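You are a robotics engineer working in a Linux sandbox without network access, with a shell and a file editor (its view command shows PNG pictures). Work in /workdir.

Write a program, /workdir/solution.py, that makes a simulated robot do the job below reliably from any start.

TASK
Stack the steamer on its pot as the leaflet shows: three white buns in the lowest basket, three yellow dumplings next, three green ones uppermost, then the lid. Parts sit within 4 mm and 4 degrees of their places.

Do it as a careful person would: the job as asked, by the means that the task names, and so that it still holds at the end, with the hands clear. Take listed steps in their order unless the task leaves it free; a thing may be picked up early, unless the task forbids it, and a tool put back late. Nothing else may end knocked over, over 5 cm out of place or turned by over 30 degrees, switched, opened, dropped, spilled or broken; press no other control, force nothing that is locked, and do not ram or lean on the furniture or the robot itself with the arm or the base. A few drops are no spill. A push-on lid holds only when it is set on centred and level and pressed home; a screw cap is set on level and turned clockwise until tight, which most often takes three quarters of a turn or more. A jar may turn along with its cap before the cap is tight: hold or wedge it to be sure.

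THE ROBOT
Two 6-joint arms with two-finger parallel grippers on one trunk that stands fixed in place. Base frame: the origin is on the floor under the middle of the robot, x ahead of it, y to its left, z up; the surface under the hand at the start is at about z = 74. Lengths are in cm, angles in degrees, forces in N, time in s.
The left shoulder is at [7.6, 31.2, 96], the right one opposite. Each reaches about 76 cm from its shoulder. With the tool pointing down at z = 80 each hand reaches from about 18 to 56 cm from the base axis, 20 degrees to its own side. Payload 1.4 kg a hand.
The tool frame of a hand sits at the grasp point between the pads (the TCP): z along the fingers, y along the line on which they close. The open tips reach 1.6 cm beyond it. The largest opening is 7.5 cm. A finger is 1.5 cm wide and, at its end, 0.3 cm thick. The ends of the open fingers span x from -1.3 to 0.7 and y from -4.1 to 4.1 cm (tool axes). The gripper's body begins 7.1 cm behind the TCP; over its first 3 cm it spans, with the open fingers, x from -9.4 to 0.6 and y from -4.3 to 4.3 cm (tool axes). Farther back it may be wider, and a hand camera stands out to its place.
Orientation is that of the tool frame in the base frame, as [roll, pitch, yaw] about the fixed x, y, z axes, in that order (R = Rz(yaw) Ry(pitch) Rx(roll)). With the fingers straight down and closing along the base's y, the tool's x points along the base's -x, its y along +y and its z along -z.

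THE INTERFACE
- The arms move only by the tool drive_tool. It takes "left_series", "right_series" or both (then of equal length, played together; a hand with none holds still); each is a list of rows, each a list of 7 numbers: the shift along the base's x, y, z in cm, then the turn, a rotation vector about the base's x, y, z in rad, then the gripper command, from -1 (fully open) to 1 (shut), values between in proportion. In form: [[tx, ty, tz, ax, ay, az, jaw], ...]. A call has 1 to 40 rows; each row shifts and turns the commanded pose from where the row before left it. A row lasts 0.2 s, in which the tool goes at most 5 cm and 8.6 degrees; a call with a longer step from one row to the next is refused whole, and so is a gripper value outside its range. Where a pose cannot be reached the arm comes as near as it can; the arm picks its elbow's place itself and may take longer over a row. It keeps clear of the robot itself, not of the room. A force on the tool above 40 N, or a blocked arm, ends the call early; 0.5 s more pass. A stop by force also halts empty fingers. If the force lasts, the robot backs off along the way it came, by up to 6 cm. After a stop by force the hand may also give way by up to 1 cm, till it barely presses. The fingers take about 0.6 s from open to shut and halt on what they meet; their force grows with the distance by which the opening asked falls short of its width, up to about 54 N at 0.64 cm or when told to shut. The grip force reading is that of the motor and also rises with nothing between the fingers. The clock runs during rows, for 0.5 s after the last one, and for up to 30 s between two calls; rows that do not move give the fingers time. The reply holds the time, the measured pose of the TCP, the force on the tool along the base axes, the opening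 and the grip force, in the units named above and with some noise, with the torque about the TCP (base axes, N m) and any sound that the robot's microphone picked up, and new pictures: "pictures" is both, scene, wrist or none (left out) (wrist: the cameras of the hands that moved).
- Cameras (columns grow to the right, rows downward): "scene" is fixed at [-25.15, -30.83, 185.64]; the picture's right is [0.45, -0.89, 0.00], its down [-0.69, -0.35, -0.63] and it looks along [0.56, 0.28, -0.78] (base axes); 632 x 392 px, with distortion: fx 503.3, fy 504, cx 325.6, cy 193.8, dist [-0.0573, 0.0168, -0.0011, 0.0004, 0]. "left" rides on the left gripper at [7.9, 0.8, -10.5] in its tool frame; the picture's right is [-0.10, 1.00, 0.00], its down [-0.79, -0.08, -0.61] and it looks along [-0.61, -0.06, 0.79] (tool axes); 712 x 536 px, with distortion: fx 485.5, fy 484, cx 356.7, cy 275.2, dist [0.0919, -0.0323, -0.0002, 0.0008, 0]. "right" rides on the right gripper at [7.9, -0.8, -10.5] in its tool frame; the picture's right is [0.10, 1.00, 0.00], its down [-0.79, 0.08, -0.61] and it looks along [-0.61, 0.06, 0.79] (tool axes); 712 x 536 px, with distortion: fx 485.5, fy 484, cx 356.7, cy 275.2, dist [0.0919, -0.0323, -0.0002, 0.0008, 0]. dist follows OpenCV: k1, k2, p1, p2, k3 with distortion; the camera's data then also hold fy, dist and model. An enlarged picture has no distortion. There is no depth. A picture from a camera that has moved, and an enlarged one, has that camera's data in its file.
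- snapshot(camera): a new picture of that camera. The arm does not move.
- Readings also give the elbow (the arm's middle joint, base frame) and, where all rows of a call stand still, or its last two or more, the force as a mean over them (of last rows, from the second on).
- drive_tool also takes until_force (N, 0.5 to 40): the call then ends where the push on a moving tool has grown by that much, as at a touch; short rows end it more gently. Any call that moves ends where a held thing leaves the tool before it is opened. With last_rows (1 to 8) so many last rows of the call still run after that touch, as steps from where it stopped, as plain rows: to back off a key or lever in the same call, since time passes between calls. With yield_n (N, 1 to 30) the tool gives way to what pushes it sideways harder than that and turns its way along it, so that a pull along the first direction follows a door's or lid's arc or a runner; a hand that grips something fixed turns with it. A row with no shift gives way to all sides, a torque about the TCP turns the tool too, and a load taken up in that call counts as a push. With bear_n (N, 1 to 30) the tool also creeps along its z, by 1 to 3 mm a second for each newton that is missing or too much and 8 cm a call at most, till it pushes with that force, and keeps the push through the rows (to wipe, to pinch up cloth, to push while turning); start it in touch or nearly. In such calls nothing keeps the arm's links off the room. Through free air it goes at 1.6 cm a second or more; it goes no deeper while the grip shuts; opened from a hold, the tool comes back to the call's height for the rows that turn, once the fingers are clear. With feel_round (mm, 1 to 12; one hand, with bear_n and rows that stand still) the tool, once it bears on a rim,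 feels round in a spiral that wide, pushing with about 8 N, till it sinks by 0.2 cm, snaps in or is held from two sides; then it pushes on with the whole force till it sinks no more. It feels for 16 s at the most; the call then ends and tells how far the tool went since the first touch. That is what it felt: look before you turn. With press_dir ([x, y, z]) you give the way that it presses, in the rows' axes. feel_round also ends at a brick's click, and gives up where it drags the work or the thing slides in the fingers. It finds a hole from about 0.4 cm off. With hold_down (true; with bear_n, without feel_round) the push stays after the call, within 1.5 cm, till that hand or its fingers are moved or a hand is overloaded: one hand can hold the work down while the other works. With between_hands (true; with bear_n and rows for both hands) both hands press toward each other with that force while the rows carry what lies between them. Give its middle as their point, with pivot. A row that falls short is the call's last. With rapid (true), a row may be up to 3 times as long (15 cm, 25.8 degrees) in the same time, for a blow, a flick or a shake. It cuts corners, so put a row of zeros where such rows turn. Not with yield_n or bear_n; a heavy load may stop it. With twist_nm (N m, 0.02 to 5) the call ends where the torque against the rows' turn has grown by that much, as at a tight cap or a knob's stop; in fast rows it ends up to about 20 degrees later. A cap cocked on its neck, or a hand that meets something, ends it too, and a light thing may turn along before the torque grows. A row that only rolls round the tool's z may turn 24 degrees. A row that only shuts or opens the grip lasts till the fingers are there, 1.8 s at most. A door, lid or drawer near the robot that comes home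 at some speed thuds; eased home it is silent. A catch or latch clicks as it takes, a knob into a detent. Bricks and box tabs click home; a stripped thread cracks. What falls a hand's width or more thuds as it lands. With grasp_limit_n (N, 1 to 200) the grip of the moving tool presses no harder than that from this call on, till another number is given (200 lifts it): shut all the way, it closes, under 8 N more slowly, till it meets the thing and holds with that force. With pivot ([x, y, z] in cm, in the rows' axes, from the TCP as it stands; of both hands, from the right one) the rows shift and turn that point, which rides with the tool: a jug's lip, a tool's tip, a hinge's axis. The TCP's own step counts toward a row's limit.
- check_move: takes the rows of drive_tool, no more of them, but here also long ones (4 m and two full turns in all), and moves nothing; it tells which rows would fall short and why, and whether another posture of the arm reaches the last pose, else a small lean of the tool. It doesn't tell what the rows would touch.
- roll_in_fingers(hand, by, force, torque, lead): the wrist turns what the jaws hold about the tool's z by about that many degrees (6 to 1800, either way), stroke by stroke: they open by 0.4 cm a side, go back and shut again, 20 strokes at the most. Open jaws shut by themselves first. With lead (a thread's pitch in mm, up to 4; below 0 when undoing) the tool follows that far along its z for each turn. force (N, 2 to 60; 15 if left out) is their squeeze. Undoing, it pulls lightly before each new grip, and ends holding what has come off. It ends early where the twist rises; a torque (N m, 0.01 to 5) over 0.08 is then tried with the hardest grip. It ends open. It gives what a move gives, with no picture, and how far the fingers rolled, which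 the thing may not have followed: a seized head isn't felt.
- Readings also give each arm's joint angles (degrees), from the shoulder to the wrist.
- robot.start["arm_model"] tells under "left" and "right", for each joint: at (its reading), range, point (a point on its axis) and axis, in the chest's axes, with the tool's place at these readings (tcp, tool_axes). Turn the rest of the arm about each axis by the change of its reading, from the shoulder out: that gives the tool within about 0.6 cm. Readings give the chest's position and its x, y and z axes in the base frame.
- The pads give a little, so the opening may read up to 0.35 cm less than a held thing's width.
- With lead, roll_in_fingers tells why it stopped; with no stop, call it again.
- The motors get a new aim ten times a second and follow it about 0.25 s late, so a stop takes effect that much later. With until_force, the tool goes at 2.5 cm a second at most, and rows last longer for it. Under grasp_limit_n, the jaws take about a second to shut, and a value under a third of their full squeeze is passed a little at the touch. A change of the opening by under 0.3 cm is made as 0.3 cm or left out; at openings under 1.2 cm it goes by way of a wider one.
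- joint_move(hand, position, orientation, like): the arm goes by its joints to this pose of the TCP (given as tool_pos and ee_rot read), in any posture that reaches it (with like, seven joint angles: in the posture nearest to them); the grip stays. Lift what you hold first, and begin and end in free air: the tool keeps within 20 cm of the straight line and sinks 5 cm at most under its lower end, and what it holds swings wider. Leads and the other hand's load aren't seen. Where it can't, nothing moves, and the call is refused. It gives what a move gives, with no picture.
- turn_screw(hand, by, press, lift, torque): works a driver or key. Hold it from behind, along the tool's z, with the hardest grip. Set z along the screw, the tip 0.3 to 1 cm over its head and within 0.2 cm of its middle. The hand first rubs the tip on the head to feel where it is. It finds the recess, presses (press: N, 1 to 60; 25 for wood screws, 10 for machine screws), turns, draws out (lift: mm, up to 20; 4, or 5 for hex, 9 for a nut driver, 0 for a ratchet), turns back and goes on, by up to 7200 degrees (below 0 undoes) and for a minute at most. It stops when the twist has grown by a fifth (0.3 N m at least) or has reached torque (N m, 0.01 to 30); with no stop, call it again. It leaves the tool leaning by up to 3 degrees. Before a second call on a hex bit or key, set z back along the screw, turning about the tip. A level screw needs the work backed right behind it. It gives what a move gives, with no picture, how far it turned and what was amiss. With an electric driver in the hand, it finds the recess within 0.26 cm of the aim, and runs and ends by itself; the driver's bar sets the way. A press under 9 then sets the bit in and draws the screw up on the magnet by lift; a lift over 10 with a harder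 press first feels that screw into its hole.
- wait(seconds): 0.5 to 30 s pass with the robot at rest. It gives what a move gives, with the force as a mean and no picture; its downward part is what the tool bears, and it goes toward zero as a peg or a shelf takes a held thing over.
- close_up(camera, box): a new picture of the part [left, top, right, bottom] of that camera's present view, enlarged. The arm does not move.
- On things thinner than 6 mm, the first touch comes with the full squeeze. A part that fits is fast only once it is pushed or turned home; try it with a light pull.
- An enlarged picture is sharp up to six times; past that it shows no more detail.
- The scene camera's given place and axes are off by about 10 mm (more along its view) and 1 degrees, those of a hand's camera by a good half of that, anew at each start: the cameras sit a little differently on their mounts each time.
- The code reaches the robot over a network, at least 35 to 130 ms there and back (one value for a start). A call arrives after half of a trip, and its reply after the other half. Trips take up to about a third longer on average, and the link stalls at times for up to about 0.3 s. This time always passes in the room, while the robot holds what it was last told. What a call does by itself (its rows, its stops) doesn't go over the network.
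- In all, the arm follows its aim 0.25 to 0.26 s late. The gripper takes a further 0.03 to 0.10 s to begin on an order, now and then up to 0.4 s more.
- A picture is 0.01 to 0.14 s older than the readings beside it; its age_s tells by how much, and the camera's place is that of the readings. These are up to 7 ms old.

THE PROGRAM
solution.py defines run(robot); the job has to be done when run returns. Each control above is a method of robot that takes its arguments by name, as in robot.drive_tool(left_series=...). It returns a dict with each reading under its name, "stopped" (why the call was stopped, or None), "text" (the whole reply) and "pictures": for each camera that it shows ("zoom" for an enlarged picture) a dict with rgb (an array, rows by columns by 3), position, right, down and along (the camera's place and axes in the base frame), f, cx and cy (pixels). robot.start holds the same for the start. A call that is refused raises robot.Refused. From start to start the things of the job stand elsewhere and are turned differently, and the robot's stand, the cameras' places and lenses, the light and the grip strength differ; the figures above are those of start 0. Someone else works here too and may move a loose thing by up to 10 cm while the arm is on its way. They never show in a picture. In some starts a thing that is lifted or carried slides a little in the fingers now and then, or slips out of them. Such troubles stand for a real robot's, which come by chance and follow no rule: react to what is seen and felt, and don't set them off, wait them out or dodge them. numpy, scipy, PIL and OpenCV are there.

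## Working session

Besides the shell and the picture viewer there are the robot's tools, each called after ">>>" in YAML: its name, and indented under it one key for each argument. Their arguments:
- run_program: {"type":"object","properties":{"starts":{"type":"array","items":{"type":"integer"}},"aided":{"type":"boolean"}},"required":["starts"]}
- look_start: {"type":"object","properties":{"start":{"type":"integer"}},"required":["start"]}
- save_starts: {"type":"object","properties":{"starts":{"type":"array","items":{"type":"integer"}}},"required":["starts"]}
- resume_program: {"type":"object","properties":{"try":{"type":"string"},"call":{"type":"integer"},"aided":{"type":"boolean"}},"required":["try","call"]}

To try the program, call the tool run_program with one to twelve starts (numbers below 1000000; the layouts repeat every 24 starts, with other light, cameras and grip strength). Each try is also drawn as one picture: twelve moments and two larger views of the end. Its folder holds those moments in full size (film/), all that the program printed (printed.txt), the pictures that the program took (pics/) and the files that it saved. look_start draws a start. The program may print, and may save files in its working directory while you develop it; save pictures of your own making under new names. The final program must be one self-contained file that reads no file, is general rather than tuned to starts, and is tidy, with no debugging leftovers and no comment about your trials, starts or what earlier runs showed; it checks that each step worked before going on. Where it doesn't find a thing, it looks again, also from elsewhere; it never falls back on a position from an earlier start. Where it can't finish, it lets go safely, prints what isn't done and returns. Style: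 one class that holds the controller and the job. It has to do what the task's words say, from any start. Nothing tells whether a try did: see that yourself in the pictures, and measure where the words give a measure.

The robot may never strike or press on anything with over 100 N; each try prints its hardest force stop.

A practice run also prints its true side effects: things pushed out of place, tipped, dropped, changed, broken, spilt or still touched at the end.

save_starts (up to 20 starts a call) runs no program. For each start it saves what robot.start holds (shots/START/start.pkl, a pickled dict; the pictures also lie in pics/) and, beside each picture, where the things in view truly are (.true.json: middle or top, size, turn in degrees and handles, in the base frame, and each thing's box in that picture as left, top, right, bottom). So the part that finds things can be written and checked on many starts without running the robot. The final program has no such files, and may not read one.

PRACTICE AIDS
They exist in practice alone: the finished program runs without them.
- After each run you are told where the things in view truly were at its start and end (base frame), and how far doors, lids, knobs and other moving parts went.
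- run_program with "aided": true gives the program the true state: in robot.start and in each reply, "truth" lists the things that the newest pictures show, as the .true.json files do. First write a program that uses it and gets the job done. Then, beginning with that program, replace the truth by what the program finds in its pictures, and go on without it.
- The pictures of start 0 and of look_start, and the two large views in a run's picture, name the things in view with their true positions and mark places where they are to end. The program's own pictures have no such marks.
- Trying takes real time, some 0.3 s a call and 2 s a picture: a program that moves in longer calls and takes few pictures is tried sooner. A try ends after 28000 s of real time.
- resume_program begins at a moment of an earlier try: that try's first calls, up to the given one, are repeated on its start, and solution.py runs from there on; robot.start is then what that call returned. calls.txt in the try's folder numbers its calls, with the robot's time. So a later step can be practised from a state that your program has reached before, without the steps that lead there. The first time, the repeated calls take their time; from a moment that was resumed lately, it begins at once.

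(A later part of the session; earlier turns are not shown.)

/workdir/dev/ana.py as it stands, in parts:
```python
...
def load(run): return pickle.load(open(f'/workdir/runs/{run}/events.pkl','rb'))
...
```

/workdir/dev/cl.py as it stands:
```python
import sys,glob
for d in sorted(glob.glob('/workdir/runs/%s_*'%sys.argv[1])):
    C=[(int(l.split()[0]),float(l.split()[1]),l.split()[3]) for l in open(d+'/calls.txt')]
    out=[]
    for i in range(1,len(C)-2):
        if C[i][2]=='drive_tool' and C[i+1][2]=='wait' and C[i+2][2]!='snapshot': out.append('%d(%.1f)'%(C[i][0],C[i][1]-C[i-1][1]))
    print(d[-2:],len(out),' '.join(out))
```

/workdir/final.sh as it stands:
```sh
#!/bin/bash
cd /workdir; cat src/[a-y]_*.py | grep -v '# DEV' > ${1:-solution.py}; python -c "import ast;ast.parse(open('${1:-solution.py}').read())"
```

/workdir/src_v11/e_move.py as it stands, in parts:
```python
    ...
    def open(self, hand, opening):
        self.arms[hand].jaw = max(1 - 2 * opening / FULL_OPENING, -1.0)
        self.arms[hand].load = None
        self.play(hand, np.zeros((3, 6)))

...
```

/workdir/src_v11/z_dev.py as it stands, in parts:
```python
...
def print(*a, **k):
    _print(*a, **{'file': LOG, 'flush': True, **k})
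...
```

>>> run_program:
  starts: [1,2,4,7,9,12]

```text
start 1: the program ran to its end; ended at 219 s after 116 calls; force stops 0; side effects: st bun1 broken; picture: runs/045_start1/film.png
truly, at the start (base frame, cm): steamer pot middle [63.3, 3.9, 77.0], turned -135.0 degrees; steamer basket middle [73.8, 38.1, 76.9], turned -141.0 degrees; pork bun middle [61.4, 23.5, 76.9], turned -98.0 degrees; pork bun middle [42.0, 14.3, 76.9], turned 102.0 degrees; pork bun middle [55.3, 18.0, 76.9], turned -18.0 degrees; steamer basket middle [80.6, 16.4, 76.9], turned -136.0 degrees; shumai dumpling middle [36.0, 8.7, 76.8], turned -178.0 degrees; shumai dumpling middle [60.2, 30.9, 76.8], turned -138.0 degrees; shumai dumpling middle [49.3, 12.5, 76.8], turned 62.0 degrees; steamer basket middle [49.0, -12.2, 76.9], turned -95.0 degrees; cabbage dumpling middle [54.2, 25.3, 76.8], turned -58.0 degrees; cabbage dumpling middle [43.2, 6.9, 76.8], turned 142.0 degrees; cabbage dumpling middle [48.1, 19.8, 76.8], turned 22.0 degrees; steamer lid middle [30.2, -7.6, 76.9], turned -135.0 degrees; dumpling board middle [50.2, 17.5, 74.6], turned -138.0 degrees; knurled nut middle [15.7, -44.0, 74.7], turned -135.0 degrees
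truly, at the end (base frame, cm): steamer pot middle [63.3, 3.9, 77.0], turned -135.0 degrees; steamer basket middle [73.8, 38.1, 76.9], turned -141.0 degrees; pork bun middle [62.3, 24.4, 76.9], turned -101.0 degrees; pork bun middle [42.0, 14.1, 76.9], turned 103.0 degrees; pork bun middle [55.3, 18.0, 76.9], turned -18.0 degrees; steamer basket middle [80.6, 16.4, 76.9], turned -136.0 degrees; shumai dumpling middle [36.0, 8.7, 76.8], turned -178.0 degrees; shumai dumpling middle [60.2, 30.9, 76.8], turned -138.0 degrees; shumai dumpling middle [49.3, 12.5, 76.8], turned 62.0 degrees; steamer basket middle [49.0, -12.2, 76.9], turned -95.0 degrees; cabbage dumpling middle [54.2, 25.3, 76.8], turned -54.0 degrees; cabbage dumpling middle [43.1, 6.2, 76.8], turned 145.0 degrees; cabbage dumpling middle [48.1, 19.8, 76.8], turned 22.0 degrees; steamer lid middle [30.2, -7.6, 76.9], turned -135.0 degrees; dumpling board middle [50.2, 17.5, 74.6], turned -138.0 degrees
calls 116 clock 219.2 cpu 21

start 2: the program ran to its end; ended at 470 s after 211 calls; force stops 0; side effects: st jade0 on the floor; st jade0 broken; st jade1 broken; picture: runs/045_start2/film.png
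truly, at the start (base frame, cm): steamer pot middle [63.3, 3.9, 77.0], turned -135.0 degrees; steamer basket middle [74.3, 38.6, 76.9], turned -136.0 degrees; pork bun middle [61.6, 23.4, 76.9], turned -96.0 degrees; pork bun middle [42.5, 13.8, 76.9], turned 104.0 degrees; pork bun middle [55.7, 17.8, 76.9], turned -16.0 degrees; steamer basket middle [80.1, 15.5, 76.9], turned -135.0 degrees; shumai dumpling middle [36.6, 8.2, 76.8], turned -176.0 degrees; shumai dumpling middle [60.3, 30.8, 76.8], turned -136.0 degrees; shumai dumpling middle [49.8, 12.1, 76.8], turned 64.0 degrees; steamer basket middle [47.8, -14.8, 76.9], turned -96.0 degrees; cabbage dumpling middle [54.4, 25.1, 76.8], turned -56.0 degrees; cabbage dumpling middle [43.8, 6.5, 76.8], turned 144.0 degrees; cabbage dumpling middle [48.5, 19.5, 76.8], turned 24.0 degrees; steamer lid middle [29.3, -7.3, 76.9], turned -129.0 degrees; dumpling board middle [50.6, 17.2, 74.6], turned -136.0 degrees
truly, at the end (base frame, cm): steamer pot middle [63.3, 3.9, 77.0], turned -135.0 degrees; steamer basket middle [74.3, 38.6, 76.9], turned -136.0 degrees; pork bun middle [61.6, 24.9, 76.9], turned -106.0 degrees; pork bun middle [42.6, 13.5, 76.9], turned 106.0 degrees; pork bun middle [55.7, 17.8, 76.9], turned -16.0 degrees; steamer basket middle [80.1, 15.5, 76.9], turned -135.0 degrees; shumai dumpling middle [36.6, 8.2, 76.8], turned -176.0 degrees; shumai dumpling middle [60.3, 30.8, 76.8], turned -136.0 degrees; shumai dumpling middle [49.8, 12.2, 76.8], turned 64.0 degrees; steamer basket middle [47.8, -14.8, 76.9], turned -96.0 degrees; cabbage dumpling middle [42.5, 5.2, 76.8], turned 136.0 degrees; cabbage dumpling middle [48.5, 19.5, 76.8], turned 24.0 degrees; steamer lid middle [29.3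, -7.3, 76.9], turned -129.0 degrees; dumpling board middle [50.6, 17.2, 74.6], turned -136.0 degrees
calls 211 clock 470.3 cpu 22

start 4: the program ran to its end; ended at 283 s after 140 calls; force stops 0; side effects: none; picture: runs/045_start4/film.png
truly, at the start (base frame, cm): steamer pot middle [63.3, 3.9, 77.0], turned -135.0 degrees; steamer basket middle [74.6, 38.5, 76.9], turned -140.0 degrees; pork bun middle [59.3, 22.8, 76.9], turned -94.0 degrees; pork bun middle [40.6, 12.2, 76.9], turned 106.0 degrees; pork bun middle [53.6, 16.8, 76.9], turned -14.0 degrees; steamer basket middle [80.6, 17.4, 76.9], turned -122.0 degrees; shumai dumpling middle [35.0, 6.3, 76.8], turned -174.0 degrees; shumai dumpling middle [57.6, 30.0, 76.8], turned -134.0 degrees; shumai dumpling middle [48.0, 10.9, 76.8], turned 66.0 degrees; steamer basket middle [49.0, -12.2, 76.9], turned -95.0 degrees; cabbage dumpling middle [52.0, 24.1, 76.8], turned -54.0 degrees; cabbage dumpling middle [42.3, 4.9, 76.8], turned 146.0 degrees; cabbage dumpling middle [46.3, 18.1, 76.8], turned 26.0 degrees; steamer lid middle [30.2, -7.6, 76.9], turned -135.0 degrees; dumpling board middle [48.5, 16.0, 74.6], turned -134.0 degrees
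truly, at the end (base frame, cm): steamer pot middle [63.3, 3.9, 77.0], turned -135.0 degrees; steamer basket middle [74.6, 38.5, 76.9], turned -140.0 degrees; pork bun middle [57.1, 22.7, 76.9], turned -101.0 degrees; pork bun middle [40.7, 12.2, 76.9], turned 106.0 degrees; pork bun middle [53.6, 16.8, 76.9], turned -14.0 degrees; steamer basket middle [80.6, 17.4, 76.9], turned -122.0 degrees; shumai dumpling middle [35.0, 6.3, 76.8], turned -174.0 degrees; shumai dumpling middle [57.6, 30.0, 76.8], turned -134.0 degrees; shumai dumpling middle [48.0, 10.9, 76.8], turned 66.0 degrees; steamer basket middle [49.0, -12.2, 76.9], turned -95.0 degrees; cabbage dumpling middle [50.3, 24.4, 76.8], turned -54.0 degrees; cabbage dumpling middle [42.1, 4.5, 76.8], turned 148.0 degrees; cabbage dumpling middle [46.3, 18.1, 76.8], turned 26.0 degrees; steamer lid middle [30.2, -7.6, 76.9], turned -135.0 degrees; dumpling board middle [48.6, 16.0, 74.6], turned -134.0 degrees; steamer leaflet middle [81.9, -11.9, 87.3], turned -136.0 degrees
calls 140 clock 282.5 cpu 20

start 7: the program ran to its end; ended at 292 s after 145 calls; force stops 0; side effects: none; picture: runs/045_start7/film.png
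truly, at the start (base frame, cm): steamer pot middle [63.3, 3.9, 77.0], turned -135.0 degrees; steamer basket middle [74.2, 38.3, 76.9], turned -129.0 degrees; pork bun middle [61.9, 22.7, 76.9], turned -95.0 degrees; pork bun middle [43.0, 12.6, 76.9], turned 105.0 degrees; pork bun middle [56.1, 16.9, 76.9], turned -15.0 degrees; steamer basket middle [79.4, 18.2, 76.9], turned -115.0 degrees; shumai dumpling middle [37.2, 6.8, 76.8], turned -175.0 degrees; shumai dumpling middle [60.4, 30.0, 76.8], turned -135.0 degrees; shumai dumpling middle [50.3, 11.1, 76.8], turned 65.0 degrees; steamer basket middle [48.6, -15.0, 76.9], turned -88.0 degrees; cabbage dumpling middle [54.6, 24.2, 76.8], turned -55.0 degrees; cabbage dumpling middle [44.5, 5.3, 76.8], turned 145.0 degrees; cabbage dumpling middle [48.8, 18.4, 76.8], turned 25.0 degrees; steamer lid middle [29.5, -6.3, 76.9], turned -143.0 degrees; dumpling board middle [51.0, 16.2, 74.6], turned -135.0 degrees
truly, at the end (base frame, cm): steamer pot middle [63.3, 3.9, 77.0], turned -135.0 degrees; steamer basket middle [74.2, 38.3, 76.9], turned -129.0 degrees; pork bun middle [59.3, 23.1, 76.9], turned -95.0 degrees; pork bun middle [42.2, 12.2, 76.9], turned 103.0 degrees; pork bun middle [56.1, 16.9, 76.9], turned -15.0 degrees; steamer basket middle [79.4, 18.2, 76.9], turned -115.0 degrees; shumai dumpling middle [37.2, 6.8, 76.8], turned -175.0 degrees; shumai dumpling middle [60.4, 30.0, 76.8], turned -135.0 degrees; shumai dumpling middle [50.3, 11.1, 76.8], turned 65.0 degrees; steamer basket middle [48.6, -15.0, 76.9], turned -88.0 degrees; cabbage dumpling middle [54.4, 24.0, 76.8], turned -53.0 degrees; cabbage dumpling middle [43.0, 3.3, 76.8], turned 141.0 degrees; cabbage dumpling middle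 [48.8, 18.4, 76.8], turned 25.0 degrees; steamer lid middle [29.5, -6.3, 76.9], turned -143.0 degrees; dumpling board middle [51.0, 16.2, 74.6], turned -135.0 degrees; steamer leaflet middle [88.3, -6.5, 87.3], turned -135.0 degrees
calls 145 clock 291.7 cpu 22

start 9: the program ran to its end; ended at 226 s after 118 calls; force stops 0; side effects: st jade0 on the floor; picture: runs/045_start9/film.png
truly, at the start (base frame, cm): steamer pot middle [63.3, 3.9, 77.0], turned -135.0 degrees; steamer basket middle [73.0, 36.3, 76.9], turned -139.0 degrees; pork bun middle [60.7, 22.9, 76.9], turned -96.0 degrees; pork bun middle [41.7, 13.0, 76.9], turned 104.0 degrees; pork bun middle [54.8, 17.2, 76.9], turned -16.0 degrees; steamer basket middle [79.4, 18.2, 76.9], turned -115.0 degrees; shumai dumpling middle [35.8, 7.3, 76.8], turned -176.0 degrees; shumai dumpling middle [59.3, 30.2, 76.8], turned -136.0 degrees; shumai dumpling middle [49.0, 11.5, 76.8], turned 64.0 degrees; steamer basket middle [47.3, -15.7, 76.9], turned -97.0 degrees; cabbage dumpling middle [53.4, 24.5, 76.8], turned -56.0 degrees; cabbage dumpling middle [43.1, 5.7, 76.8], turned 144.0 degrees; cabbage dumpling middle [47.5, 18.8, 76.8], turned 24.0 degrees; steamer lid middle [27.7, -9.3, 76.9], turned -133.0 degrees; dumpling board middle [49.7, 16.5, 74.6], turned -136.0 degrees
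truly, at the end (base frame, cm): steamer pot middle [63.3, 3.9, 77.0], turned -135.0 degrees; steamer basket middle [73.0, 36.3, 76.9], turned -139.0 degrees; pork bun middle [61.1, 23.6, 76.9], turned -94.0 degrees; pork bun middle [41.1, 13.0, 76.9], turned 103.0 degrees; pork bun middle [54.8, 17.2, 76.9], turned -16.0 degrees; steamer basket middle [79.4, 18.2, 76.9], turned -115.0 degrees; shumai dumpling middle [35.8, 7.3, 76.8], turned -176.0 degrees; shumai dumpling middle [59.3, 30.2, 76.8], turned -136.0 degrees; shumai dumpling middle [49.0, 11.5, 76.8], turned 64.0 degrees; steamer basket middle [43.9, -20.7, 76.9], turned -97.0 degrees; cabbage dumpling middle [12.6, 23.6, 1.6], turned -41.0 degrees; cabbage dumpling middle [43.1, 4.8, 76.8], turned 150.0 degrees; cabbage dumpling middle [47.5, 18.8, 76.8], turned 24.0 degrees; steamer lid middle [27.7, -9.3, 76.9], turned -133.0 degrees; dumpling board middle [49.7, 16.5, 74.6], turned -136.0 degrees; steamer leaflet middle [79.5, -15.7, 87.3], turned -136.0 degrees
calls 118 clock 225.8 cpu 22

start 12: the program ran to its end; ended at 377 s after 184 calls; force stops 0; side effects: none; picture: runs/045_start12/film.png
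truly, at the start (base frame, cm): steamer pot middle [63.3, 3.9, 77.0], turned -135.0 degrees; steamer basket middle [74.2, 38.4, 76.9], turned -144.0 degrees; pork bun middle [61.2, 23.9, 76.9], turned -96.0 degrees; pork bun middle [42.2, 14.1, 76.9], turned 104.0 degrees; pork bun middle [55.3, 18.2, 76.9], turned -16.0 degrees; steamer basket middle [80.5, 16.2, 76.9], turned -131.0 degrees; shumai dumpling middle [36.3, 8.4, 76.8], turned -176.0 degrees; shumai dumpling middle [59.8, 31.2, 76.8], turned -136.0 degrees; shumai dumpling middle [49.4, 12.5, 76.8], turned 64.0 degrees; steamer basket middle [48.6, -14.2, 76.9], turned -90.0 degrees; cabbage dumpling middle [53.9, 25.5, 76.8], turned -56.0 degrees; cabbage dumpling middle [43.5, 6.8, 76.8], turned 144.0 degrees; cabbage dumpling middle [48.1, 19.8, 76.8], turned 24.0 degrees; steamer lid middle [29.1, -8.3, 76.9], turned -136.0 degrees; dumpling board middle [50.2, 17.6, 74.6], turned -136.0 degrees; knurled nut middle [15.7, -44.0, 74.7], turned -135.0 degrees
truly, at the end (base frame, cm): steamer pot middle [63.3, 3.9, 77.0], turned -135.0 degrees; steamer basket middle [74.2, 38.4, 76.9], turned -144.0 degrees; pork bun middle [54.7, 22.6, 76.9], turned -69.0 degrees; pork bun middle [41.4, 13.0, 76.9], turned 104.0 degrees; pork bun middle [55.3, 18.2, 76.9], turned -16.0 degrees; steamer basket middle [80.5, 16.2, 76.9], turned -131.0 degrees; shumai dumpling middle [36.3, 8.4, 76.8], turned -176.0 degrees; shumai dumpling middle [59.8, 31.2, 76.8], turned -136.0 degrees; shumai dumpling middle [49.4, 12.5, 76.8], turned 64.0 degrees; steamer basket middle [48.6, -14.2, 76.9], turned -90.0 degrees; cabbage dumpling middle [51.4, 25.2, 76.8], turned -72.0 degrees; cabbage dumpling middle [45.5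, 8.4, 76.8], turned 133.0 degrees; cabbage dumpling middle [48.1, 19.8, 76.8], turned 24.0 degrees; steamer lid middle [29.1, -8.3, 76.9], turned -136.0 degrees; dumpling board middle [50.2, 17.6, 74.6], turned -136.0 degrees
calls 184 clock 377.0 cpu 21
```

```bash
cd /workdir; ./final.sh; cat > dev/gr16.py <<'E'
import pickle,sys,glob,numpy as np
for d in sorted(glob.glob(f'/workdir/runs/{sys.argv[1]}_*')):
    out=pickle.load(open(d+'/grips.pkl','rb'))
    for key in sorted({o[:2] for o in out}):
        O=[o for o in out if o[:2]==key]
        def f(o):
            c=o[2]; s='*'*(o[3]>1)+'%d%s'%(round(c[1][0]*100),'!'*c[1][2])
            for a,b in zip(c[1:],c[2:]):
                s+='>%d%s'%(round(b[0]*100),'!'*b[2]) if abs(a[0]-b[0])>.05 or b[2] else ''
            return s
        print(d[-2:],*key,len(O),' '.join(f(o) for o in O))
E
python dev/gr16.py 045
```

```text
t1 bun left 2 396 0
t1 bun right 1 297>315
t1 green left 2 350 321>0!
t1 green right 2 372 295>44
12 bun left 1 395>394!
12 bun right 1 435>142!
12 green left 20 354 366 *350 346 366 *342 347 360 *362 363 346 *322 346 366 *341 344 334 *339 310 342>150!
12 green right 2 371 0
t2 bun left 2 434 0>0!
t2 bun right 2 428 321>0!
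t2 green left 26 337 351 *349 370 371 *365 377>316 354 *340 361 354 *356 358 351 *302 328 295 *337 337 330 *333 302 314 *336 330 332>332!
t2 green right 26 372 365 *368 370 356 *308 307 316 *332 344 349 *318 315 323 *314 319 343 *344 347 316 *294 293 321 *301 342 344>111!
t4 bun left 12 390 422 *416 400 403 *397 392 414 *389 419 378 *266>0!
t4 green left 2 354 366>366!
t4 green right 2 371 306>0!
t7 bun left 7 422 389 *422 422 386 *386 426>426!
t7 bun right 7 422 409 *386 409 422 *412 426>205!
t7 green left 5 310 307>300 *327 333 310>0!
t7 green right 5 373 373 *366 370 370
t9 bun left 2 435 0!
t9 bun right 2 403 15!>0
t9 green left 2 372 374>374!
t9 green right 2 372 235>0!
```

```bash
cd /workdir; cmp solution.py final_v11.py && echo "final build on disk"
```

```text
final build on disk
```

>>> run_program:
  starts: [100,101,102,103,104,105,106,107,108,109]

```text
start 100: the program ran to its end; ended at 1198 s after 611 calls; force stops 0; side effects: none; picture: runs/046_start100/film.png
truly, at the start (base frame, cm): steamer pot middle [63.3, 3.9, 77.0], turned -135.0 degrees; steamer basket middle [74.6, 38.5, 76.9], turned -140.0 degrees; pork bun middle [59.3, 22.8, 76.9], turned -94.0 degrees; pork bun middle [40.6, 12.2, 76.9], turned 106.0 degrees; pork bun middle [53.6, 16.8, 76.9], turned -14.0 degrees; steamer basket middle [80.6, 17.4, 76.9], turned -122.0 degrees; shumai dumpling middle [35.0, 6.3, 76.8], turned -174.0 degrees; shumai dumpling middle [57.6, 30.0, 76.8], turned -134.0 degrees; shumai dumpling middle [48.0, 10.9, 76.8], turned 66.0 degrees; steamer basket middle [49.0, -12.2, 76.9], turned -95.0 degrees; cabbage dumpling middle [52.0, 24.1, 76.8], turned -54.0 degrees; cabbage dumpling middle [42.3, 4.9, 76.8], turned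 146.0 degrees; cabbage dumpling middle [46.3, 18.1, 76.8], turned 26.0 degrees; steamer lid middle [30.2, -7.6, 76.9], turned -135.0 degrees; dumpling board middle [48.5, 16.0, 74.6], turned -134.0 degrees; knurled nut middle [15.7, -44.0, 74.7], turned -135.0 degrees
truly, at the end (base frame, cm): steamer pot middle [63.3, 3.9, 77.0], turned -135.0 degrees; steamer basket middle [63.4, 3.9, 82.1], turned -135.0 degrees; steamer basket middle [63.2, 4.0, 92.1], turned -135.0 degrees; steamer basket middle [63.4, 3.9, 87.1], turned -136.0 degrees; steamer lid middle [63.2, 4.0, 97.1], turned -172.0 degrees; knurled nut middle [15.7, -44.0, 74.7], turned -135.0 degrees; knurled nut middle [20.5, -48.8, 74.7], turned -135.0 degrees; bearing block middle [16.3, -53.0, 75.6], turned -135.0 degrees; bridge bar middle [9.0, -54.0, 74.6], turned -135.0 degrees; dough ramp middle [17.7, -62.2, 76.9], turned -135.0 degrees; side frame middle [5.1, -57.8, 78.4], turned -135.0 degrees; dumpling board middle [48.6, 16.0, 74.6], turned -134.0 degrees
The basket is 0.9 mm and 0.2 degrees off its place.
Setback: a shumai is no longer where it was.
The bun is 1.0 mm and 0.2 degrees off its place.
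The bun is 1.5 mm and 0.3 degrees off its place.
The bun is 2.2 mm and 0.2 degrees off its place.
The basket is 0.9 mm and 0.3 degrees off its place.
The shumai is 1.8 mm and 0.2 degrees off its place.
The shumai is 1.9 mm and 0.2 degrees off its place.
The shumai is 1.9 mm and 0.2 degrees off its place.
The basket is 1.5 mm and 0.2 degrees off its place.
The green is 1.7 mm and 0.1 degrees off its place.
The green is 2.1 mm and 0.1 degrees off its place.
The green is 2.3 mm and 0.1 degrees off its place.
The lid is 0.5 mm and 0.2 degrees off its place.
The steamer is stacked.

start 101: the program ran to its end; ended at 1116 s after 566 calls; force stops 0; side effects: none; picture: runs/046_start101/film.png
truly, at the start (base frame, cm): steamer pot middle [63.3, 3.9, 77.0], turned -135.0 degrees; steamer basket middle [74.8, 38.0, 76.9], turned -137.0 degrees; pork bun middle [60.9, 22.3, 76.9], turned -95.0 degrees; pork bun middle [42.0, 12.3, 76.9], turned 105.0 degrees; pork bun middle [55.1, 16.5, 76.9], turned -15.0 degrees; steamer basket middle [81.3, 19.4, 76.9], turned -113.0 degrees; shumai dumpling middle [36.1, 6.5, 76.8], turned -175.0 degrees; shumai dumpling middle [59.5, 29.6, 76.8], turned -135.0 degrees; shumai dumpling middle [49.2, 10.7, 76.8], turned 65.0 degrees; steamer basket middle [47.8, -13.6, 76.9], turned -71.0 degrees; cabbage dumpling middle [53.6, 23.8, 76.8], turned -55.0 degrees; cabbage dumpling middle [43.4, 5.0, 76.8], turned 145.0 degrees; cabbage dumpling middle [47.8, 18.0, 76.8], turned 25.0 degrees; steamer lid middle [26.3, -9.2, 76.9], turned -135.0 degrees; dumpling board middle [50.0, 15.8, 74.6], turned -135.0 degrees
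truly, at the end (base frame, cm): steamer pot middle [63.3, 3.9, 77.0], turned -135.0 degrees; steamer basket middle [63.3, 3.9, 82.1], turned -135.0 degrees; steamer basket middle [63.3, 4.0, 87.1], turned -135.0 degrees; steamer basket middle [63.3, 3.9, 92.1], turned -135.0 degrees; steamer lid middle [63.2, 4.0, 97.1], turned 168.0 degrees; knurled nut middle [15.7, -44.0, 74.7], turned -135.0 degrees; knurled nut middle [20.5, -48.8, 74.7], turned -135.0 degrees; bearing block middle [16.3, -53.0, 75.6], turned -135.0 degrees; dough ramp middle [17.7, -62.2, 76.9], turned -135.0 degrees; side frame middle [5.1, -57.8, 78.4], turned -135.0 degrees; dumpling board middle [49.7, 16.2, 74.6], turned -137.0 degrees
The basket is 0.7 mm and 0.2 degrees off its place.
The bun is 0.4 mm and 0.1 degrees off its place.
The bun is 0.7 mm and 0.1 degrees off its place.
The bun is 0.4 mm and 0.1 degrees off its place.
The basket is 0.8 mm and 0.2 degrees off its place.
The shumai is 0.7 mm and 0.1 degrees off its place.
The shumai is 1.7 mm and 0.1 degrees off its place.
The shumai is 2.6 mm and 0.1 degrees off its place.
The basket is 0.5 mm and 0.2 degrees off its place.
The green is 0.5 mm and 0.2 degrees off its place.
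The green is 1.3 mm and 0.2 degrees off its place.
The green is 2.3 mm and 0.2 degrees off its place.
The lid is 0.6 mm and 0.1 degrees off its place.
The steamer is stacked.

start 102: the program ran to its end; ended at 1125 s after 576 calls; force stops 0; side effects: none; picture: runs/046_start102/film.png
truly, at the start (base frame, cm): steamer pot middle [63.3, 3.9, 77.0], turned -135.0 degrees; steamer basket middle [75.3, 39.8, 76.9], turned -130.0 degrees; pork bun middle [61.3, 25.3, 76.9], turned -93.0 degrees; pork bun middle [42.7, 14.7, 76.9], turned 107.0 degrees; pork bun middle [55.7, 19.3, 76.9], turned -13.0 degrees; steamer basket middle [78.6, 17.2, 76.9], turned -137.0 degrees; shumai dumpling middle [37.1, 8.7, 76.8], turned -173.0 degrees; shumai dumpling middle [59.7, 32.5, 76.8], turned -133.0 degrees; shumai dumpling middle [50.1, 13.4, 76.8], turned 67.0 degrees; steamer basket middle [47.6, -13.4, 76.9], turned -113.0 degrees; cabbage dumpling middle [54.0, 26.6, 76.8], turned -53.0 degrees; cabbage dumpling middle [44.4, 7.4, 76.8], turned 147.0 degrees; cabbage dumpling middle [48.4, 20.6, 76.8], turned 27.0 degrees; steamer lid middle [27.7, -9.8, 76.9], turned -136.0 degrees; dumpling board middle [50.6, 18.5, 74.6], turned -133.0 degrees; knurled nut middle [15.7, -44.0, 74.7], turned -135.0 degrees
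truly, at the end (base frame, cm): steamer pot middle [63.3, 3.9, 77.0], turned -135.0 degrees; steamer basket middle [63.3, 4.0, 82.1], turned -136.0 degrees; steamer basket middle [63.3, 4.1, 87.1], turned -136.0 degrees; steamer basket middle [63.3, 3.9, 92.1], turned -136.0 degrees; steamer lid middle [63.4, 3.9, 97.1], turned -176.0 degrees; knurled nut middle [15.7, -44.0, 74.7], turned -135.0 degrees; knurled nut middle [20.5, -48.8, 74.7], turned -135.0 degrees; bearing block middle [16.3, -53.0, 75.6], turned -135.0 degrees; bridge bar middle [9.0, -54.0, 74.6], turned -135.0 degrees; dough ramp middle [17.7, -62.2, 76.9], turned -135.0 degrees; side frame middle [5.1, -57.8, 78.4], turned -135.0 degrees; dumpling board middle [50.7, 18.4, 74.6], turned -133.0 degrees
The basket is 1.1 mm and 0.2 degrees off its place.
Setback: a bun is no longer where it was.
The bun is 0.9 mm and 0.3 degrees off its place.
The bun is 2.4 mm and 0.3 degrees off its place.
The bun is 1.2 mm and 0.3 degrees off its place.
The basket is 1.5 mm and 0.2 degrees off its place.
The shumai is 2.1 mm and 0.1 degrees off its place.
The shumai is 2.8 mm and 0.1 degrees off its place.
The shumai is 1.1 mm and 0.1 degrees off its place.
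The basket is 2.2 mm and 0.2 degrees off its place.
The green is 0.6 mm and 0.1 degrees off its place.
The green is 1.0 mm and 0.1 degrees off its place.
The green is 1.2 mm and 0.1 degrees off its place.
The lid is 1.6 mm and 0.1 degrees off its place.
The steamer is stacked.

start 103: the program ran to its end; ended at 1053 s after 552 calls; force stops 0; side effects: none; picture: runs/046_start103/film.png
truly, at the start (base frame, cm): steamer pot middle [63.3, 3.9, 77.0], turned -135.0 degrees; steamer basket middle [74.2, 38.3, 76.9], turned -129.0 degrees; pork bun middle [61.9, 22.7, 76.9], turned -95.0 degrees; pork bun middle [43.0, 12.6, 76.9], turned 105.0 degrees; pork bun middle [56.1, 16.9, 76.9], turned -15.0 degrees; steamer basket middle [79.4, 18.2, 76.9], turned -115.0 degrees; shumai dumpling middle [37.2, 6.8, 76.8], turned -175.0 degrees; shumai dumpling middle [60.4, 30.0, 76.8], turned -135.0 degrees; shumai dumpling middle [50.3, 11.1, 76.8], turned 65.0 degrees; steamer basket middle [48.6, -15.0, 76.9], turned -88.0 degrees; cabbage dumpling middle [54.6, 24.2, 76.8], turned -55.0 degrees; cabbage dumpling middle [44.5, 5.3, 76.8], turned 145.0 degrees; cabbage dumpling middle [48.8, 18.4, 76.8], turned 25.0 degrees; steamer lid middle [29.5, -6.3, 76.9], turned -143.0 degrees; dumpling board middle [51.0, 16.2, 74.6], turned -135.0 degrees
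truly, at the end (base frame, cm): steamer pot middle [63.3, 3.9, 77.0], turned -135.0 degrees; steamer basket middle [63.3, 3.9, 82.1], turned -135.0 degrees; steamer basket middle [63.3, 3.8, 87.1], turned -135.0 degrees; steamer basket middle [63.4, 3.8, 92.1], turned -135.0 degrees; steamer lid middle [63.4, 3.9, 97.1], turned -46.0 degrees; knurled nut middle [15.7, -44.0, 74.7], turned -135.0 degrees; dumpling board middle [51.0, 16.2, 74.6], turned -135.0 degrees
The basket is 0.2 mm and 0.2 degrees off its place.
The bun is 2.4 mm and 0.2 degrees off its place.
The bun is 2.5 mm and 0.2 degrees off its place.
The bun is 1.8 mm and 0.2 degrees off its place.
The basket is 1.3 mm and 0.2 degrees off its place.
The shumai is 1.0 mm and 0.1 degrees off its place.
The shumai is 1.0 mm and 0.1 degrees off its place.
The shumai is 1.7 mm and 0.1 degrees off its place.
The basket is 0.7 mm and 0.3 degrees off its place.
The green is 1.9 mm and 0.1 degrees off its place.
The green is 2.0 mm and 0.1 degrees off its place.
The green is 1.9 mm and 0.2 degrees off its place.
The lid is 1.3 mm and 0.1 degrees off its place.
The steamer is stacked.

start 104: the program ran to its end; ended at 1222 s after 613 calls; force stops 0; side effects: st bun0 broken; picture: runs/046_start104/film.png
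truly, at the start (base frame, cm): steamer pot middle [63.3, 3.9, 77.0], turned -135.0 degrees; steamer basket middle [74.5, 39.6, 76.9], turned -135.0 degrees; pork bun middle [61.6, 23.6, 76.9], turned -95.0 degrees; pork bun middle [42.6, 13.6, 76.9], turned 105.0 degrees; pork bun middle [55.7, 17.8, 76.9], turned -15.0 degrees; steamer basket middle [79.1, 18.8, 76.9], turned -124.0 degrees; shumai dumpling middle [36.8, 7.8, 76.8], turned -175.0 degrees; shumai dumpling middle [60.1, 30.9, 76.8], turned -135.0 degrees; shumai dumpling middle [49.9, 12.1, 76.8], turned 65.0 degrees; steamer basket middle [49.1, -13.2, 76.9], turned -79.0 degrees; cabbage dumpling middle [54.3, 25.1, 76.8], turned -55.0 degrees; cabbage dumpling middle [44.1, 6.3, 76.8], turned 145.0 degrees; cabbage dumpling middle [48.4, 19.3, 76.8], turned 25.0 degrees; steamer lid middle [27.9, -8.4, 76.9], turned -142.0 degrees; dumpling board middle [50.6, 17.1, 74.6], turned -135.0 degrees
truly, at the end (base frame, cm): steamer pot middle [63.3, 3.9, 77.0], turned -135.0 degrees; steamer basket middle [63.2, 4.1, 82.1], turned -135.0 degrees; steamer basket middle [63.3, 4.0, 87.1], turned -135.0 degrees; steamer basket middle [63.1, 4.1, 92.1], turned -134.0 degrees; steamer lid middle [63.2, 4.0, 97.1], turned 173.0 degrees; knurled nut middle [15.7, -44.0, 74.7], turned -135.0 degrees; dumpling board middle [50.6, 17.1, 74.6], turned -135.0 degrees
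The basket is 1.3 mm and 0.1 degrees off its place.
The bun is 1.7 mm and 0.2 degrees off its place.
The bun is 2.3 mm and 0.2 degrees off its place.
The bun is 2.1 mm and 0.2 degrees off its place.
The basket is 1.2 mm and 0.2 degrees off its place.
The shumai is 1.7 mm and 0.2 degrees off its place.
The shumai is 1.4 mm and 0.2 degrees off its place.
The shumai is 1.2 mm and 0.2 degrees off its place.
The basket is 1.6 mm and 0.2 degrees off its place.
The green is 2.8 mm and 0.1 degrees off its place.
The green is 2.0 mm and 0.1 degrees off its place.
The green is 2.9 mm and 0.1 degrees off its place.
The lid is 1.5 mm and 0.1 degrees off its place.
The steamer is stacked.

start 105: the program ran to its end; ended at 1055 s after 538 calls; force stops 0; side effects: none; picture: runs/046_start105/film.png
truly, at the start (base frame, cm): steamer pot middle [63.3, 3.9, 77.0], turned -135.0 degrees; steamer basket middle [73.0, 36.3, 76.9], turned -139.0 degrees; pork bun middle [60.7, 22.9, 76.9], turned -96.0 degrees; pork bun middle [41.7, 13.0, 76.9], turned 104.0 degrees; pork bun middle [54.8, 17.2, 76.9], turned -16.0 degrees; steamer basket middle [79.4, 18.2, 76.9], turned -115.0 degrees; shumai dumpling middle [35.8, 7.3, 76.8], turned -176.0 degrees; shumai dumpling middle [59.3, 30.2, 76.8], turned -136.0 degrees; shumai dumpling middle [49.0, 11.5, 76.8], turned 64.0 degrees; steamer basket middle [47.3, -15.7, 76.9], turned -97.0 degrees; cabbage dumpling middle [53.4, 24.5, 76.8], turned -56.0 degrees; cabbage dumpling middle [43.1, 5.7, 76.8], turned 144.0 degrees; cabbage dumpling middle [47.5, 18.8, 76.8], turned 24.0 degrees; steamer lid middle [27.7, -9.3, 76.9], turned -133.0 degrees; dumpling board middle [49.7, 16.5, 74.6], turned -136.0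 degrees; knurled nut middle [15.7, -44.0, 74.7], turned -135.0 degrees
truly, at the end (base frame, cm): steamer pot middle [63.3, 3.9, 77.0], turned -135.0 degrees; steamer basket middle [63.4, 3.9, 82.1], turned -135.0 degrees; steamer basket middle [63.3, 3.9, 87.1], turned -135.0 degrees; steamer basket middle [63.2, 3.9, 92.1], turned -135.0 degrees; steamer lid middle [63.2, 3.9, 97.1], turned 172.0 degrees; knurled nut middle [15.7, -44.0, 74.7], turned -135.0 degrees; knurled nut middle [20.5, -48.8, 74.7], turned -135.0 degrees; bearing block middle [16.3, -53.0, 75.6], turned -135.0 degrees; bridge bar middle [9.0, -54.0, 74.6], turned -135.0 degrees; dough ramp middle [17.7, -62.2, 76.9], turned -135.0 degrees; side frame middle [5.1, -57.8, 78.4], turned -135.0 degrees; dumpling board middle [49.7, 16.5, 74.6], turned -136.0 degrees
The basket is 1.2 mm and 0.3 degrees off its place.
The bun is 2.0 mm and 0.2 degrees off its place.
The bun is 1.0 mm and 0.2 degrees off its place.
The bun is 1.5 mm and 0.2 degrees off its place.
The basket is 1.0 mm and 0.3 degrees off its place.
The shumai is 1.6 mm and 0.2 degrees off its place.
The shumai is 1.2 mm and 0.2 degrees off its place.
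The shumai is 1.6 mm and 0.2 degrees off its place.
The basket is 1.8 mm and 0.3 degrees off its place.
The green is 0.6 mm and 0.2 degrees off its place.
The green is 1.5 mm and 0.2 degrees off its place.
The green is 1.1 mm and 0.2 degrees off its place.
The lid is 0.6 mm and 0.1 degrees off its place.
The steamer is stacked.

start 106: the program ran to its end; ended at 1076 s after 543 calls; force stops 0; side effects: none; picture: runs/046_start106/film.png
truly, at the start (base frame, cm): steamer pot middle [63.3, 3.9, 77.0], turned -135.0 degrees; steamer basket middle [74.5, 40.1, 76.9], turned -136.0 degrees; pork bun middle [61.1, 22.1, 76.9], turned -96.0 degrees; pork bun middle [42.0, 12.5, 76.9], turned 104.0 degrees; pork bun middle [55.2, 16.5, 76.9], turned -16.0 degrees; steamer basket middle [81.1, 21.7, 76.9], turned -133.0 degrees; shumai dumpling middle [36.1, 6.8, 76.8], turned -176.0 degrees; shumai dumpling middle [59.8, 29.5, 76.8], turned -136.0 degrees; shumai dumpling middle [49.2, 10.8, 76.8], turned 64.0 degrees; steamer basket middle [48.9, -13.3, 76.9], turned -97.0 degrees; cabbage dumpling middle [53.8, 23.8, 76.8], turned -56.0 degrees; cabbage dumpling middle [43.3, 5.1, 76.8], turned 144.0 degrees; cabbage dumpling middle [47.9, 18.1, 76.8], turned 24.0 degrees; steamer lid middle [29.1, -7.0, 76.9], turned -130.0 degrees; dumpling board middle [50.1, 15.9, 74.6], turned -136.0 degrees
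truly, at the end (base frame, cm): steamer pot middle [63.3, 3.9, 77.0], turned -135.0 degrees; steamer basket middle [63.2, 4.0, 82.1], turned -135.0 degrees; steamer basket middle [63.2, 4.0, 87.1], turned -135.0 degrees; steamer basket middle [63.2, 4.0, 92.1], turned -135.0 degrees; steamer lid middle [63.2, 4.0, 97.1], turned 149.0 degrees; knurled nut middle [20.5, -48.8, 74.7], turned -135.0 degrees; bearing block middle [16.3, -53.0, 75.6], turned -135.0 degrees; bridge bar middle [9.0, -54.0, 74.6], turned -135.0 degrees; dough ramp middle [17.7, -62.2, 76.9], turned -135.0 degrees; side frame middle [5.1, -57.8, 78.4], turned -135.0 degrees; dumpling board middle [50.1, 15.9, 74.6], turned -136.0 degrees
The basket is 1.0 mm and 0.2 degrees off its place.
The bun is 0.7 mm and 0.1 degrees off its place.
The bun is 1.2 mm and 0.1 degrees off its place.
The bun is 1.4 mm and 0.1 degrees off its place.
The basket is 1.4 mm and 0.3 degrees off its place.
The shumai is 1.4 mm and 0.1 degrees off its place.
The shumai is 1.9 mm and 0.1 degrees off its place.
The shumai is 1.6 mm and 0.1 degrees off its place.
The basket is 1.9 mm and 0.1 degrees off its place.
The green is 1.5 mm and 0.1 degrees off its place.
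The green is 1.0 mm and 0.1 degrees off its place.
The green is 1.9 mm and 0.1 degrees off its place.
The lid is 1.2 mm and 0.1 degrees off its place.
The steamer is stacked.

start 107: the program ran to its end; ended at 1156 s after 596 calls; force stops 0; side effects: none; picture: runs/046_start107/film.png
truly, at the start (base frame, cm): steamer pot middle [63.3, 3.9, 77.0], turned -135.0 degrees; steamer basket middle [74.3, 36.7, 76.9], turned -135.0 degrees; pork bun middle [61.2, 24.9, 76.9], turned -92.0 degrees; pork bun middle [42.9, 13.8, 76.9], turned 108.0 degrees; pork bun middle [55.8, 18.8, 76.9], turned -12.0 degrees; steamer basket middle [78.1, 18.5, 76.9], turned -138.0 degrees; shumai dumpling middle [37.5, 7.6, 76.8], turned -172.0 degrees; shumai dumpling middle [59.4, 32.1, 76.8], turned -132.0 degrees; shumai dumpling middle [50.3, 12.7, 76.8], turned 68.0 degrees; steamer basket middle [46.5, -15.9, 76.9], turned -85.0 degrees; cabbage dumpling middle [53.9, 26.0, 76.8], turned -52.0 degrees; cabbage dumpling middle [44.8, 6.6, 76.8], turned 148.0 degrees; cabbage dumpling middle [48.4, 19.9, 76.8], turned 28.0 degrees; steamer lid middle [29.4, -6.4, 76.9], turned -140.0 degrees; dumpling board middle [50.7, 17.8, 74.6], turned -132.0 degrees
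truly, at the end (base frame, cm): steamer pot middle [63.3, 3.9, 77.0], turned -135.0 degrees; steamer basket middle [63.3, 4.0, 82.1], turned -135.0 degrees; steamer basket middle [63.3, 3.9, 87.1], turned -136.0 degrees; steamer basket middle [63.3, 4.0, 92.1], turned -135.0 degrees; steamer lid middle [63.2, 4.0, 97.1], turned -34.0 degrees; knurled nut middle [15.7, -44.0, 74.7], turned -135.0 degrees; knurled nut middle [20.5, -48.8, 74.7], turned -135.0 degrees; bearing block middle [16.3, -53.0, 75.6], turned -135.0 degrees; bridge bar middle [9.0, -54.0, 74.6], turned -135.0 degrees; dough ramp middle [17.7, -62.2, 76.9], turned -135.0 degrees; side frame middle [5.1, -57.8, 78.4], turned -135.0 degrees; dumpling board middle [50.9, 17.7, 74.6], turned -132.0 degrees
The basket is 1.7 mm and 0.2 degrees off its place.
Setback: a bun is no longer where it was.
The bun is 1.4 mm and 0.1 degrees off its place.
The bun is 3.1 mm and 0.2 degrees off its place.
The bun is 1.0 mm and 0.1 degrees off its place.
The basket is 1.4 mm and 0.4 degrees off its place.
The shumai is 0.8 mm and 0.2 degrees off its place.
The shumai is 2.0 mm and 0.2 degrees off its place.
The shumai is 2.3 mm and 0.2 degrees off its place.
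The basket is 0.6 mm and 0.3 degrees off its place.
The green is 1.0 mm and 0.2 degrees off its place.
The green is 1.0 mm and 0.2 degrees off its place.
The green is 0.9 mm and 0.2 degrees off its place.
The lid is 1.2 mm and 0.3 degrees off its place.
The steamer is stacked.

start 108: the program ran to its end; ended at 1947 s after 1036 calls; force stops 1, the hardest at 40 N; side effects: none; picture: runs/046_start108/film.png
truly, at the start (base frame, cm): steamer pot middle [63.3, 3.9, 77.0], turned -135.0 degrees; steamer basket middle [74.2, 38.4, 76.9], turned -144.0 degrees; pork bun middle [61.2, 23.9, 76.9], turned -96.0 degrees; pork bun middle [42.2, 14.1, 76.9], turned 104.0 degrees; pork bun middle [55.3, 18.2, 76.9], turned -16.0 degrees; steamer basket middle [80.5, 16.2, 76.9], turned -131.0 degrees; shumai dumpling middle [36.3, 8.4, 76.8], turned -176.0 degrees; shumai dumpling middle [59.8, 31.2, 76.8], turned -136.0 degrees; shumai dumpling middle [49.4, 12.5, 76.8], turned 64.0 degrees; steamer basket middle [48.6, -14.2, 76.9], turned -90.0 degrees; cabbage dumpling middle [53.9, 25.5, 76.8], turned -56.0 degrees; cabbage dumpling middle [43.5, 6.8, 76.8], turned 144.0 degrees; cabbage dumpling middle [48.1, 19.8, 76.8], turned 24.0 degrees; steamer lid middle [29.1, -8.3, 76.9], turned -136.0 degrees; dumpling board middle [50.2, 17.6, 74.6], turned -136.0 degrees; knurled nut middle [20.5, -48.8, 74.7], turned -135.0 degrees
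truly, at the end (base frame, cm): steamer pot middle [63.3, 3.9, 77.0], turned -135.0 degrees; steamer basket middle [63.2, 3.8, 82.1], turned -136.0 degrees; pork bun middle [65.8, 1.3, 82.1], turned -96.0 degrees; steamer basket middle [63.1, 3.8, 87.1], turned -136.0 degrees; shumai dumpling middle [59.3, 3.1, 87.0], turned -152.0 degrees; shumai dumpling middle [66.0, 1.1, 87.0], turned -113.0 degrees; shumai dumpling middle [64.1, 7.4, 87.0], turned 156.0 degrees; steamer basket middle [48.6, -14.2, 76.9], turned -90.0 degrees; cabbage dumpling middle [53.9, 25.5, 76.8], turned -56.0 degrees; cabbage dumpling middle [43.5, 6.8, 76.8], turned 144.0 degrees; cabbage dumpling middle [48.1, 19.8, 76.8], turned 24.0 degrees; steamer lid middle [29.1, -8.3, 76.9], turned -136.0 degrees; knurled nut middle [20.5, -48.8, 74.7], turned -135.0 degrees; dough ramp middle [17.7, -62.2, 76.9], turned -135.0 degrees; dumpling board middle [50.2, 17.6, 74.6], turned -136.0 degrees
The basket is 1.0 mm and 0.2 degrees off its place.
Setback: the right hand was stopped.
The bun is 2.3 mm and 0.2 degrees off its place.
The bun is 2.9 mm and 0.2 degrees off its place.
The bun is 3.0 mm and 0.2 degrees off its place.
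The basket is 1.2 mm and 0.5 degrees off its place.
Setback: the left hand does not get to the shumai.
Setback: the left hand does not get to the shumai.
Setback: the left hand does not get to the shumai.
Setback: the left hand does not get to the shumai.
Setback: the left hand does not get to the shumai.
Setback: the left hand does not get to the shumai.
Setback: the left hand does not get to the shumai.
Setback: the left hand does not get to the shumai.
Setback: the left hand was stopped.
Setback: the left hand does not get to the shumai.
Setback: the left hand does not get to the shumai.
Stopped: the step with the shumai did not succeed.
Not in place: shumai, shumai, shumai, basket, green, green, green, lid

start 109: the program ran to its end; ended at 1091 s after 559 calls; force stops 0; side effects: st shumai1 broken; picture: runs/046_start109/film.png
truly, at the start (base frame, cm): steamer pot middle [63.3, 3.9, 77.0], turned -135.0 degrees; steamer basket middle [74.0, 39.0, 76.9], turned -132.0 degrees; pork bun middle [61.8, 24.1, 76.9], turned -96.0 degrees; pork bun middle [42.8, 14.2, 76.9], turned 104.0 degrees; pork bun middle [55.9, 18.4, 76.9], turned -16.0 degrees; steamer basket middle [78.5, 18.2, 76.9], turned -124.0 degrees; shumai dumpling middle [36.9, 8.5, 76.8], turned -176.0 degrees; shumai dumpling middle [60.4, 31.4, 76.8], turned -136.0 degrees; shumai dumpling middle [50.1, 12.6, 76.8], turned 64.0 degrees; steamer basket middle [47.9, -15.7, 76.9], turned -96.0 degrees; cabbage dumpling middle [54.5, 25.7, 76.8], turned -56.0 degrees; cabbage dumpling middle [44.2, 6.9, 76.8], turned 144.0 degrees; cabbage dumpling middle [48.7, 19.9, 76.8], turned 24.0 degrees; steamer lid middle [28.0, -8.4, 76.9], turned -140.0 degrees; dumpling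 board middle [50.8, 17.7, 74.6], turned -136.0 degrees; knurled nut middle [15.7, -44.0, 74.7], turned -135.0 degrees
truly, at the end (base frame, cm): steamer pot middle [63.3, 3.9, 77.0], turned -135.0 degrees; steamer basket middle [63.4, 4.0, 82.1], turned -135.0 degrees; steamer basket middle [63.4, 4.0, 87.1], turned -135.0 degrees; steamer basket middle [63.4, 3.9, 92.1], turned -135.0 degrees; steamer lid middle [63.4, 3.9, 97.1], turned -44.0 degrees; knurled nut middle [15.7, -44.0, 74.7], turned -135.0 degrees; knurled nut middle [20.5, -48.8, 74.7], turned -135.0 degrees; bearing block middle [16.3, -53.0, 75.6], turned -135.0 degrees; dough ramp middle [17.7, -62.2, 76.9], turned -135.0 degrees; side frame middle [5.1, -57.8, 78.4], turned -135.0 degrees; dumpling board middle [50.8, 17.8, 74.6], turned -136.0 degrees
The basket is 1.5 mm and 0.2 degrees off its place.
The bun is 1.6 mm and 0.2 degrees off its place.
The bun is 2.2 mm and 0.2 degrees off its place.
The bun is 2.6 mm and 0.2 degrees off its place.
The basket is 1.5 mm and 0.2 degrees off its place.
The shumai is 2.6 mm and 0.1 degrees off its place.
The shumai is 2.7 mm and 0.1 degrees off its place.
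The shumai is 3.0 mm and 0.1 degrees off its place.
The basket is 1.6 mm and 0.2 degrees off its place.
The green is 0.9 mm and 0.1 degrees off its place.
The green is 2.2 mm and 0.2 degrees off its place.
The green is 1.5 mm and 0.2 degrees off its place.
The lid is 1.2 mm and 0.2 degrees off its place.
The steamer is stacked.
```

```bash
cd /workdir; python dev/cl.py 046; cat dev/held.py; head -3 runs/046_start108/calls.txt; awk '$4!="drive_tool" && $4!="wait" && $4!="snapshot"' runs/046_start108/calls.txt | head
```

```text
00 15 56(5.4) 98(5.8) 133(5.8) 205(5.2) 254(5.5) 299(5.9) 302(4.7) 340(5.8) 374(5.9) 377(4.8) 415(5.7) 462(5.8) 494(5.8) 534(5.8) 575(5.6)
01 14 58(5.4) 108(5.8) 142(6.0) 176(5.2) 225(5.4) 267(5.9) 299(5.8) 302(4.6) 331(5.9) 371(5.4) 418(5.8) 446(5.9) 490(5.8) 533(5.7)
02 13 57(5.6) 99(5.8) 132(5.2) 193(5.0) 247(5.4) 289(5.7) 321(5.8) 348(5.9) 388(5.5) 431(5.9) 468(5.8) 501(5.6) 546(6.1)
03 13 58(5.4) 102(5.8) 131(5.8) 164(5.8) 224(5.1) 269(5.7) 299(5.8) 332(5.7) 376(5.4) 421(5.8) 453(5.2) 482(5.1) 522(5.2)
04 17 56(5.4) 101(5.8) 132(5.6) 162(5.2) 220(5.0) 269(5.4) 315(6.0) 348(5.8) 351(4.6) 378(5.8) 381(5.0) 384(4.6) 423(5.2) 470(5.8) 501(5.8) 539(5.3) 581(5.4)
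05 15 58(5.4) 100(5.8) 103(4.6) 134(5.8) 165(5.2) 211(5.5) 255(5.9) 258(4.5) 287(5.7) 320(5.8) 360(5.4) 402(5.7) 433(5.8) 466(5.2) 505(5.6)
06 13 55(5.4) 99(5.8) 136(6.0) 172(5.2) 219(5.4) 264(5.8) 292(6.0) 321(5.8) 359(5.3) 400(5.9) 432(5.0) 466(5.2) 510(5.7)
07 16 56(5.2) 99(5.8) 102(4.6) 133(6.0) 189(5.2) 240(5.5) 284(6.0) 313(6.0) 345(6.2) 348(4.6) 390(5.2) 432(5.8) 466(5.2) 506(5.6) 509(4.6) 549(5.5)
08 18 56(5.3) 102(5.9) 154(5.8) 193(5.6) 245(5.3) 291(5.6) 320(5.8) 323(4.6) 326(4.5) 363(5.7) 407(5.2) 453(5.2) 539(5.9) 876(5.2) 879(4.6) 882(4.6) 961(5.7) 1014(5.1)
09 15 54(5.2) 97(5.8) 127(5.9) 154(5.8) 206(5.5) 251(5.8) 254(5.2) 285(6.0) 325(5.9) 328(4.7) 370(5.2) 413(5.8) 440(5.6) 477(5.9) 525(5.2)
import sys,glob,os
from PIL import Image, ImageDraw
def pics(run):
    d='/workdir/runs/'+run
    C=[(int(l.split()[0]),float(l.split()[1]),l.split()[3]) for l in open(d+'/calls.txt')]
    F=[f for f in sorted(glob.glob(d+'/pics/*.png'),key=lambda f:int(os.path.basename(f).split('_')[0])) if '/000_' not in f]
    S=[c[0] for c in C if c[2]=='snapshot']; assert len(S)==len(F)
    return list(zip(S,F))
rows=[]
for run,calls in (('043_start92',(103,136,168)),('043_start95',(99,138,171)),('043_start99',(405,435,488))):
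    P=pics(run); row=[]
    for c in calls:
        nxt=[p for p in P if p[0]>c]; hand=nxt[0][1].split('_')[-1]
        row+=[p for p in nxt if p[1].endswith(hand)][:2]
    rows.append(row)
W=Image.new('RGB',(6*300,3*260))
for j,row in enumerate(rows):
    for i,(c,f) in enumerate(row):
        im=Image.open(f).crop((180,140,480,400)).point(lambda v:int(255*(v/255)**.6)); ImageDraw.Draw(im).text((4,4),str(c),fill=(255,0,0)); W.paste(im,(i*300,j*260))
W.save('/tmp/m.png')
1 1.7 s drive_tool
2 4.3 s drive_tool
3 7.6 s drive_tool
41 80.7 s check_move
44 87.6 s check_move
59 115.5 s check_move
61 123.0 s check_move
82 151.4 s check_move
89 163.2 s check_move
92 168.6 s check_move
107 196.9 s check_move
119 224.2 s check_move
123 230.4 s check_move
```

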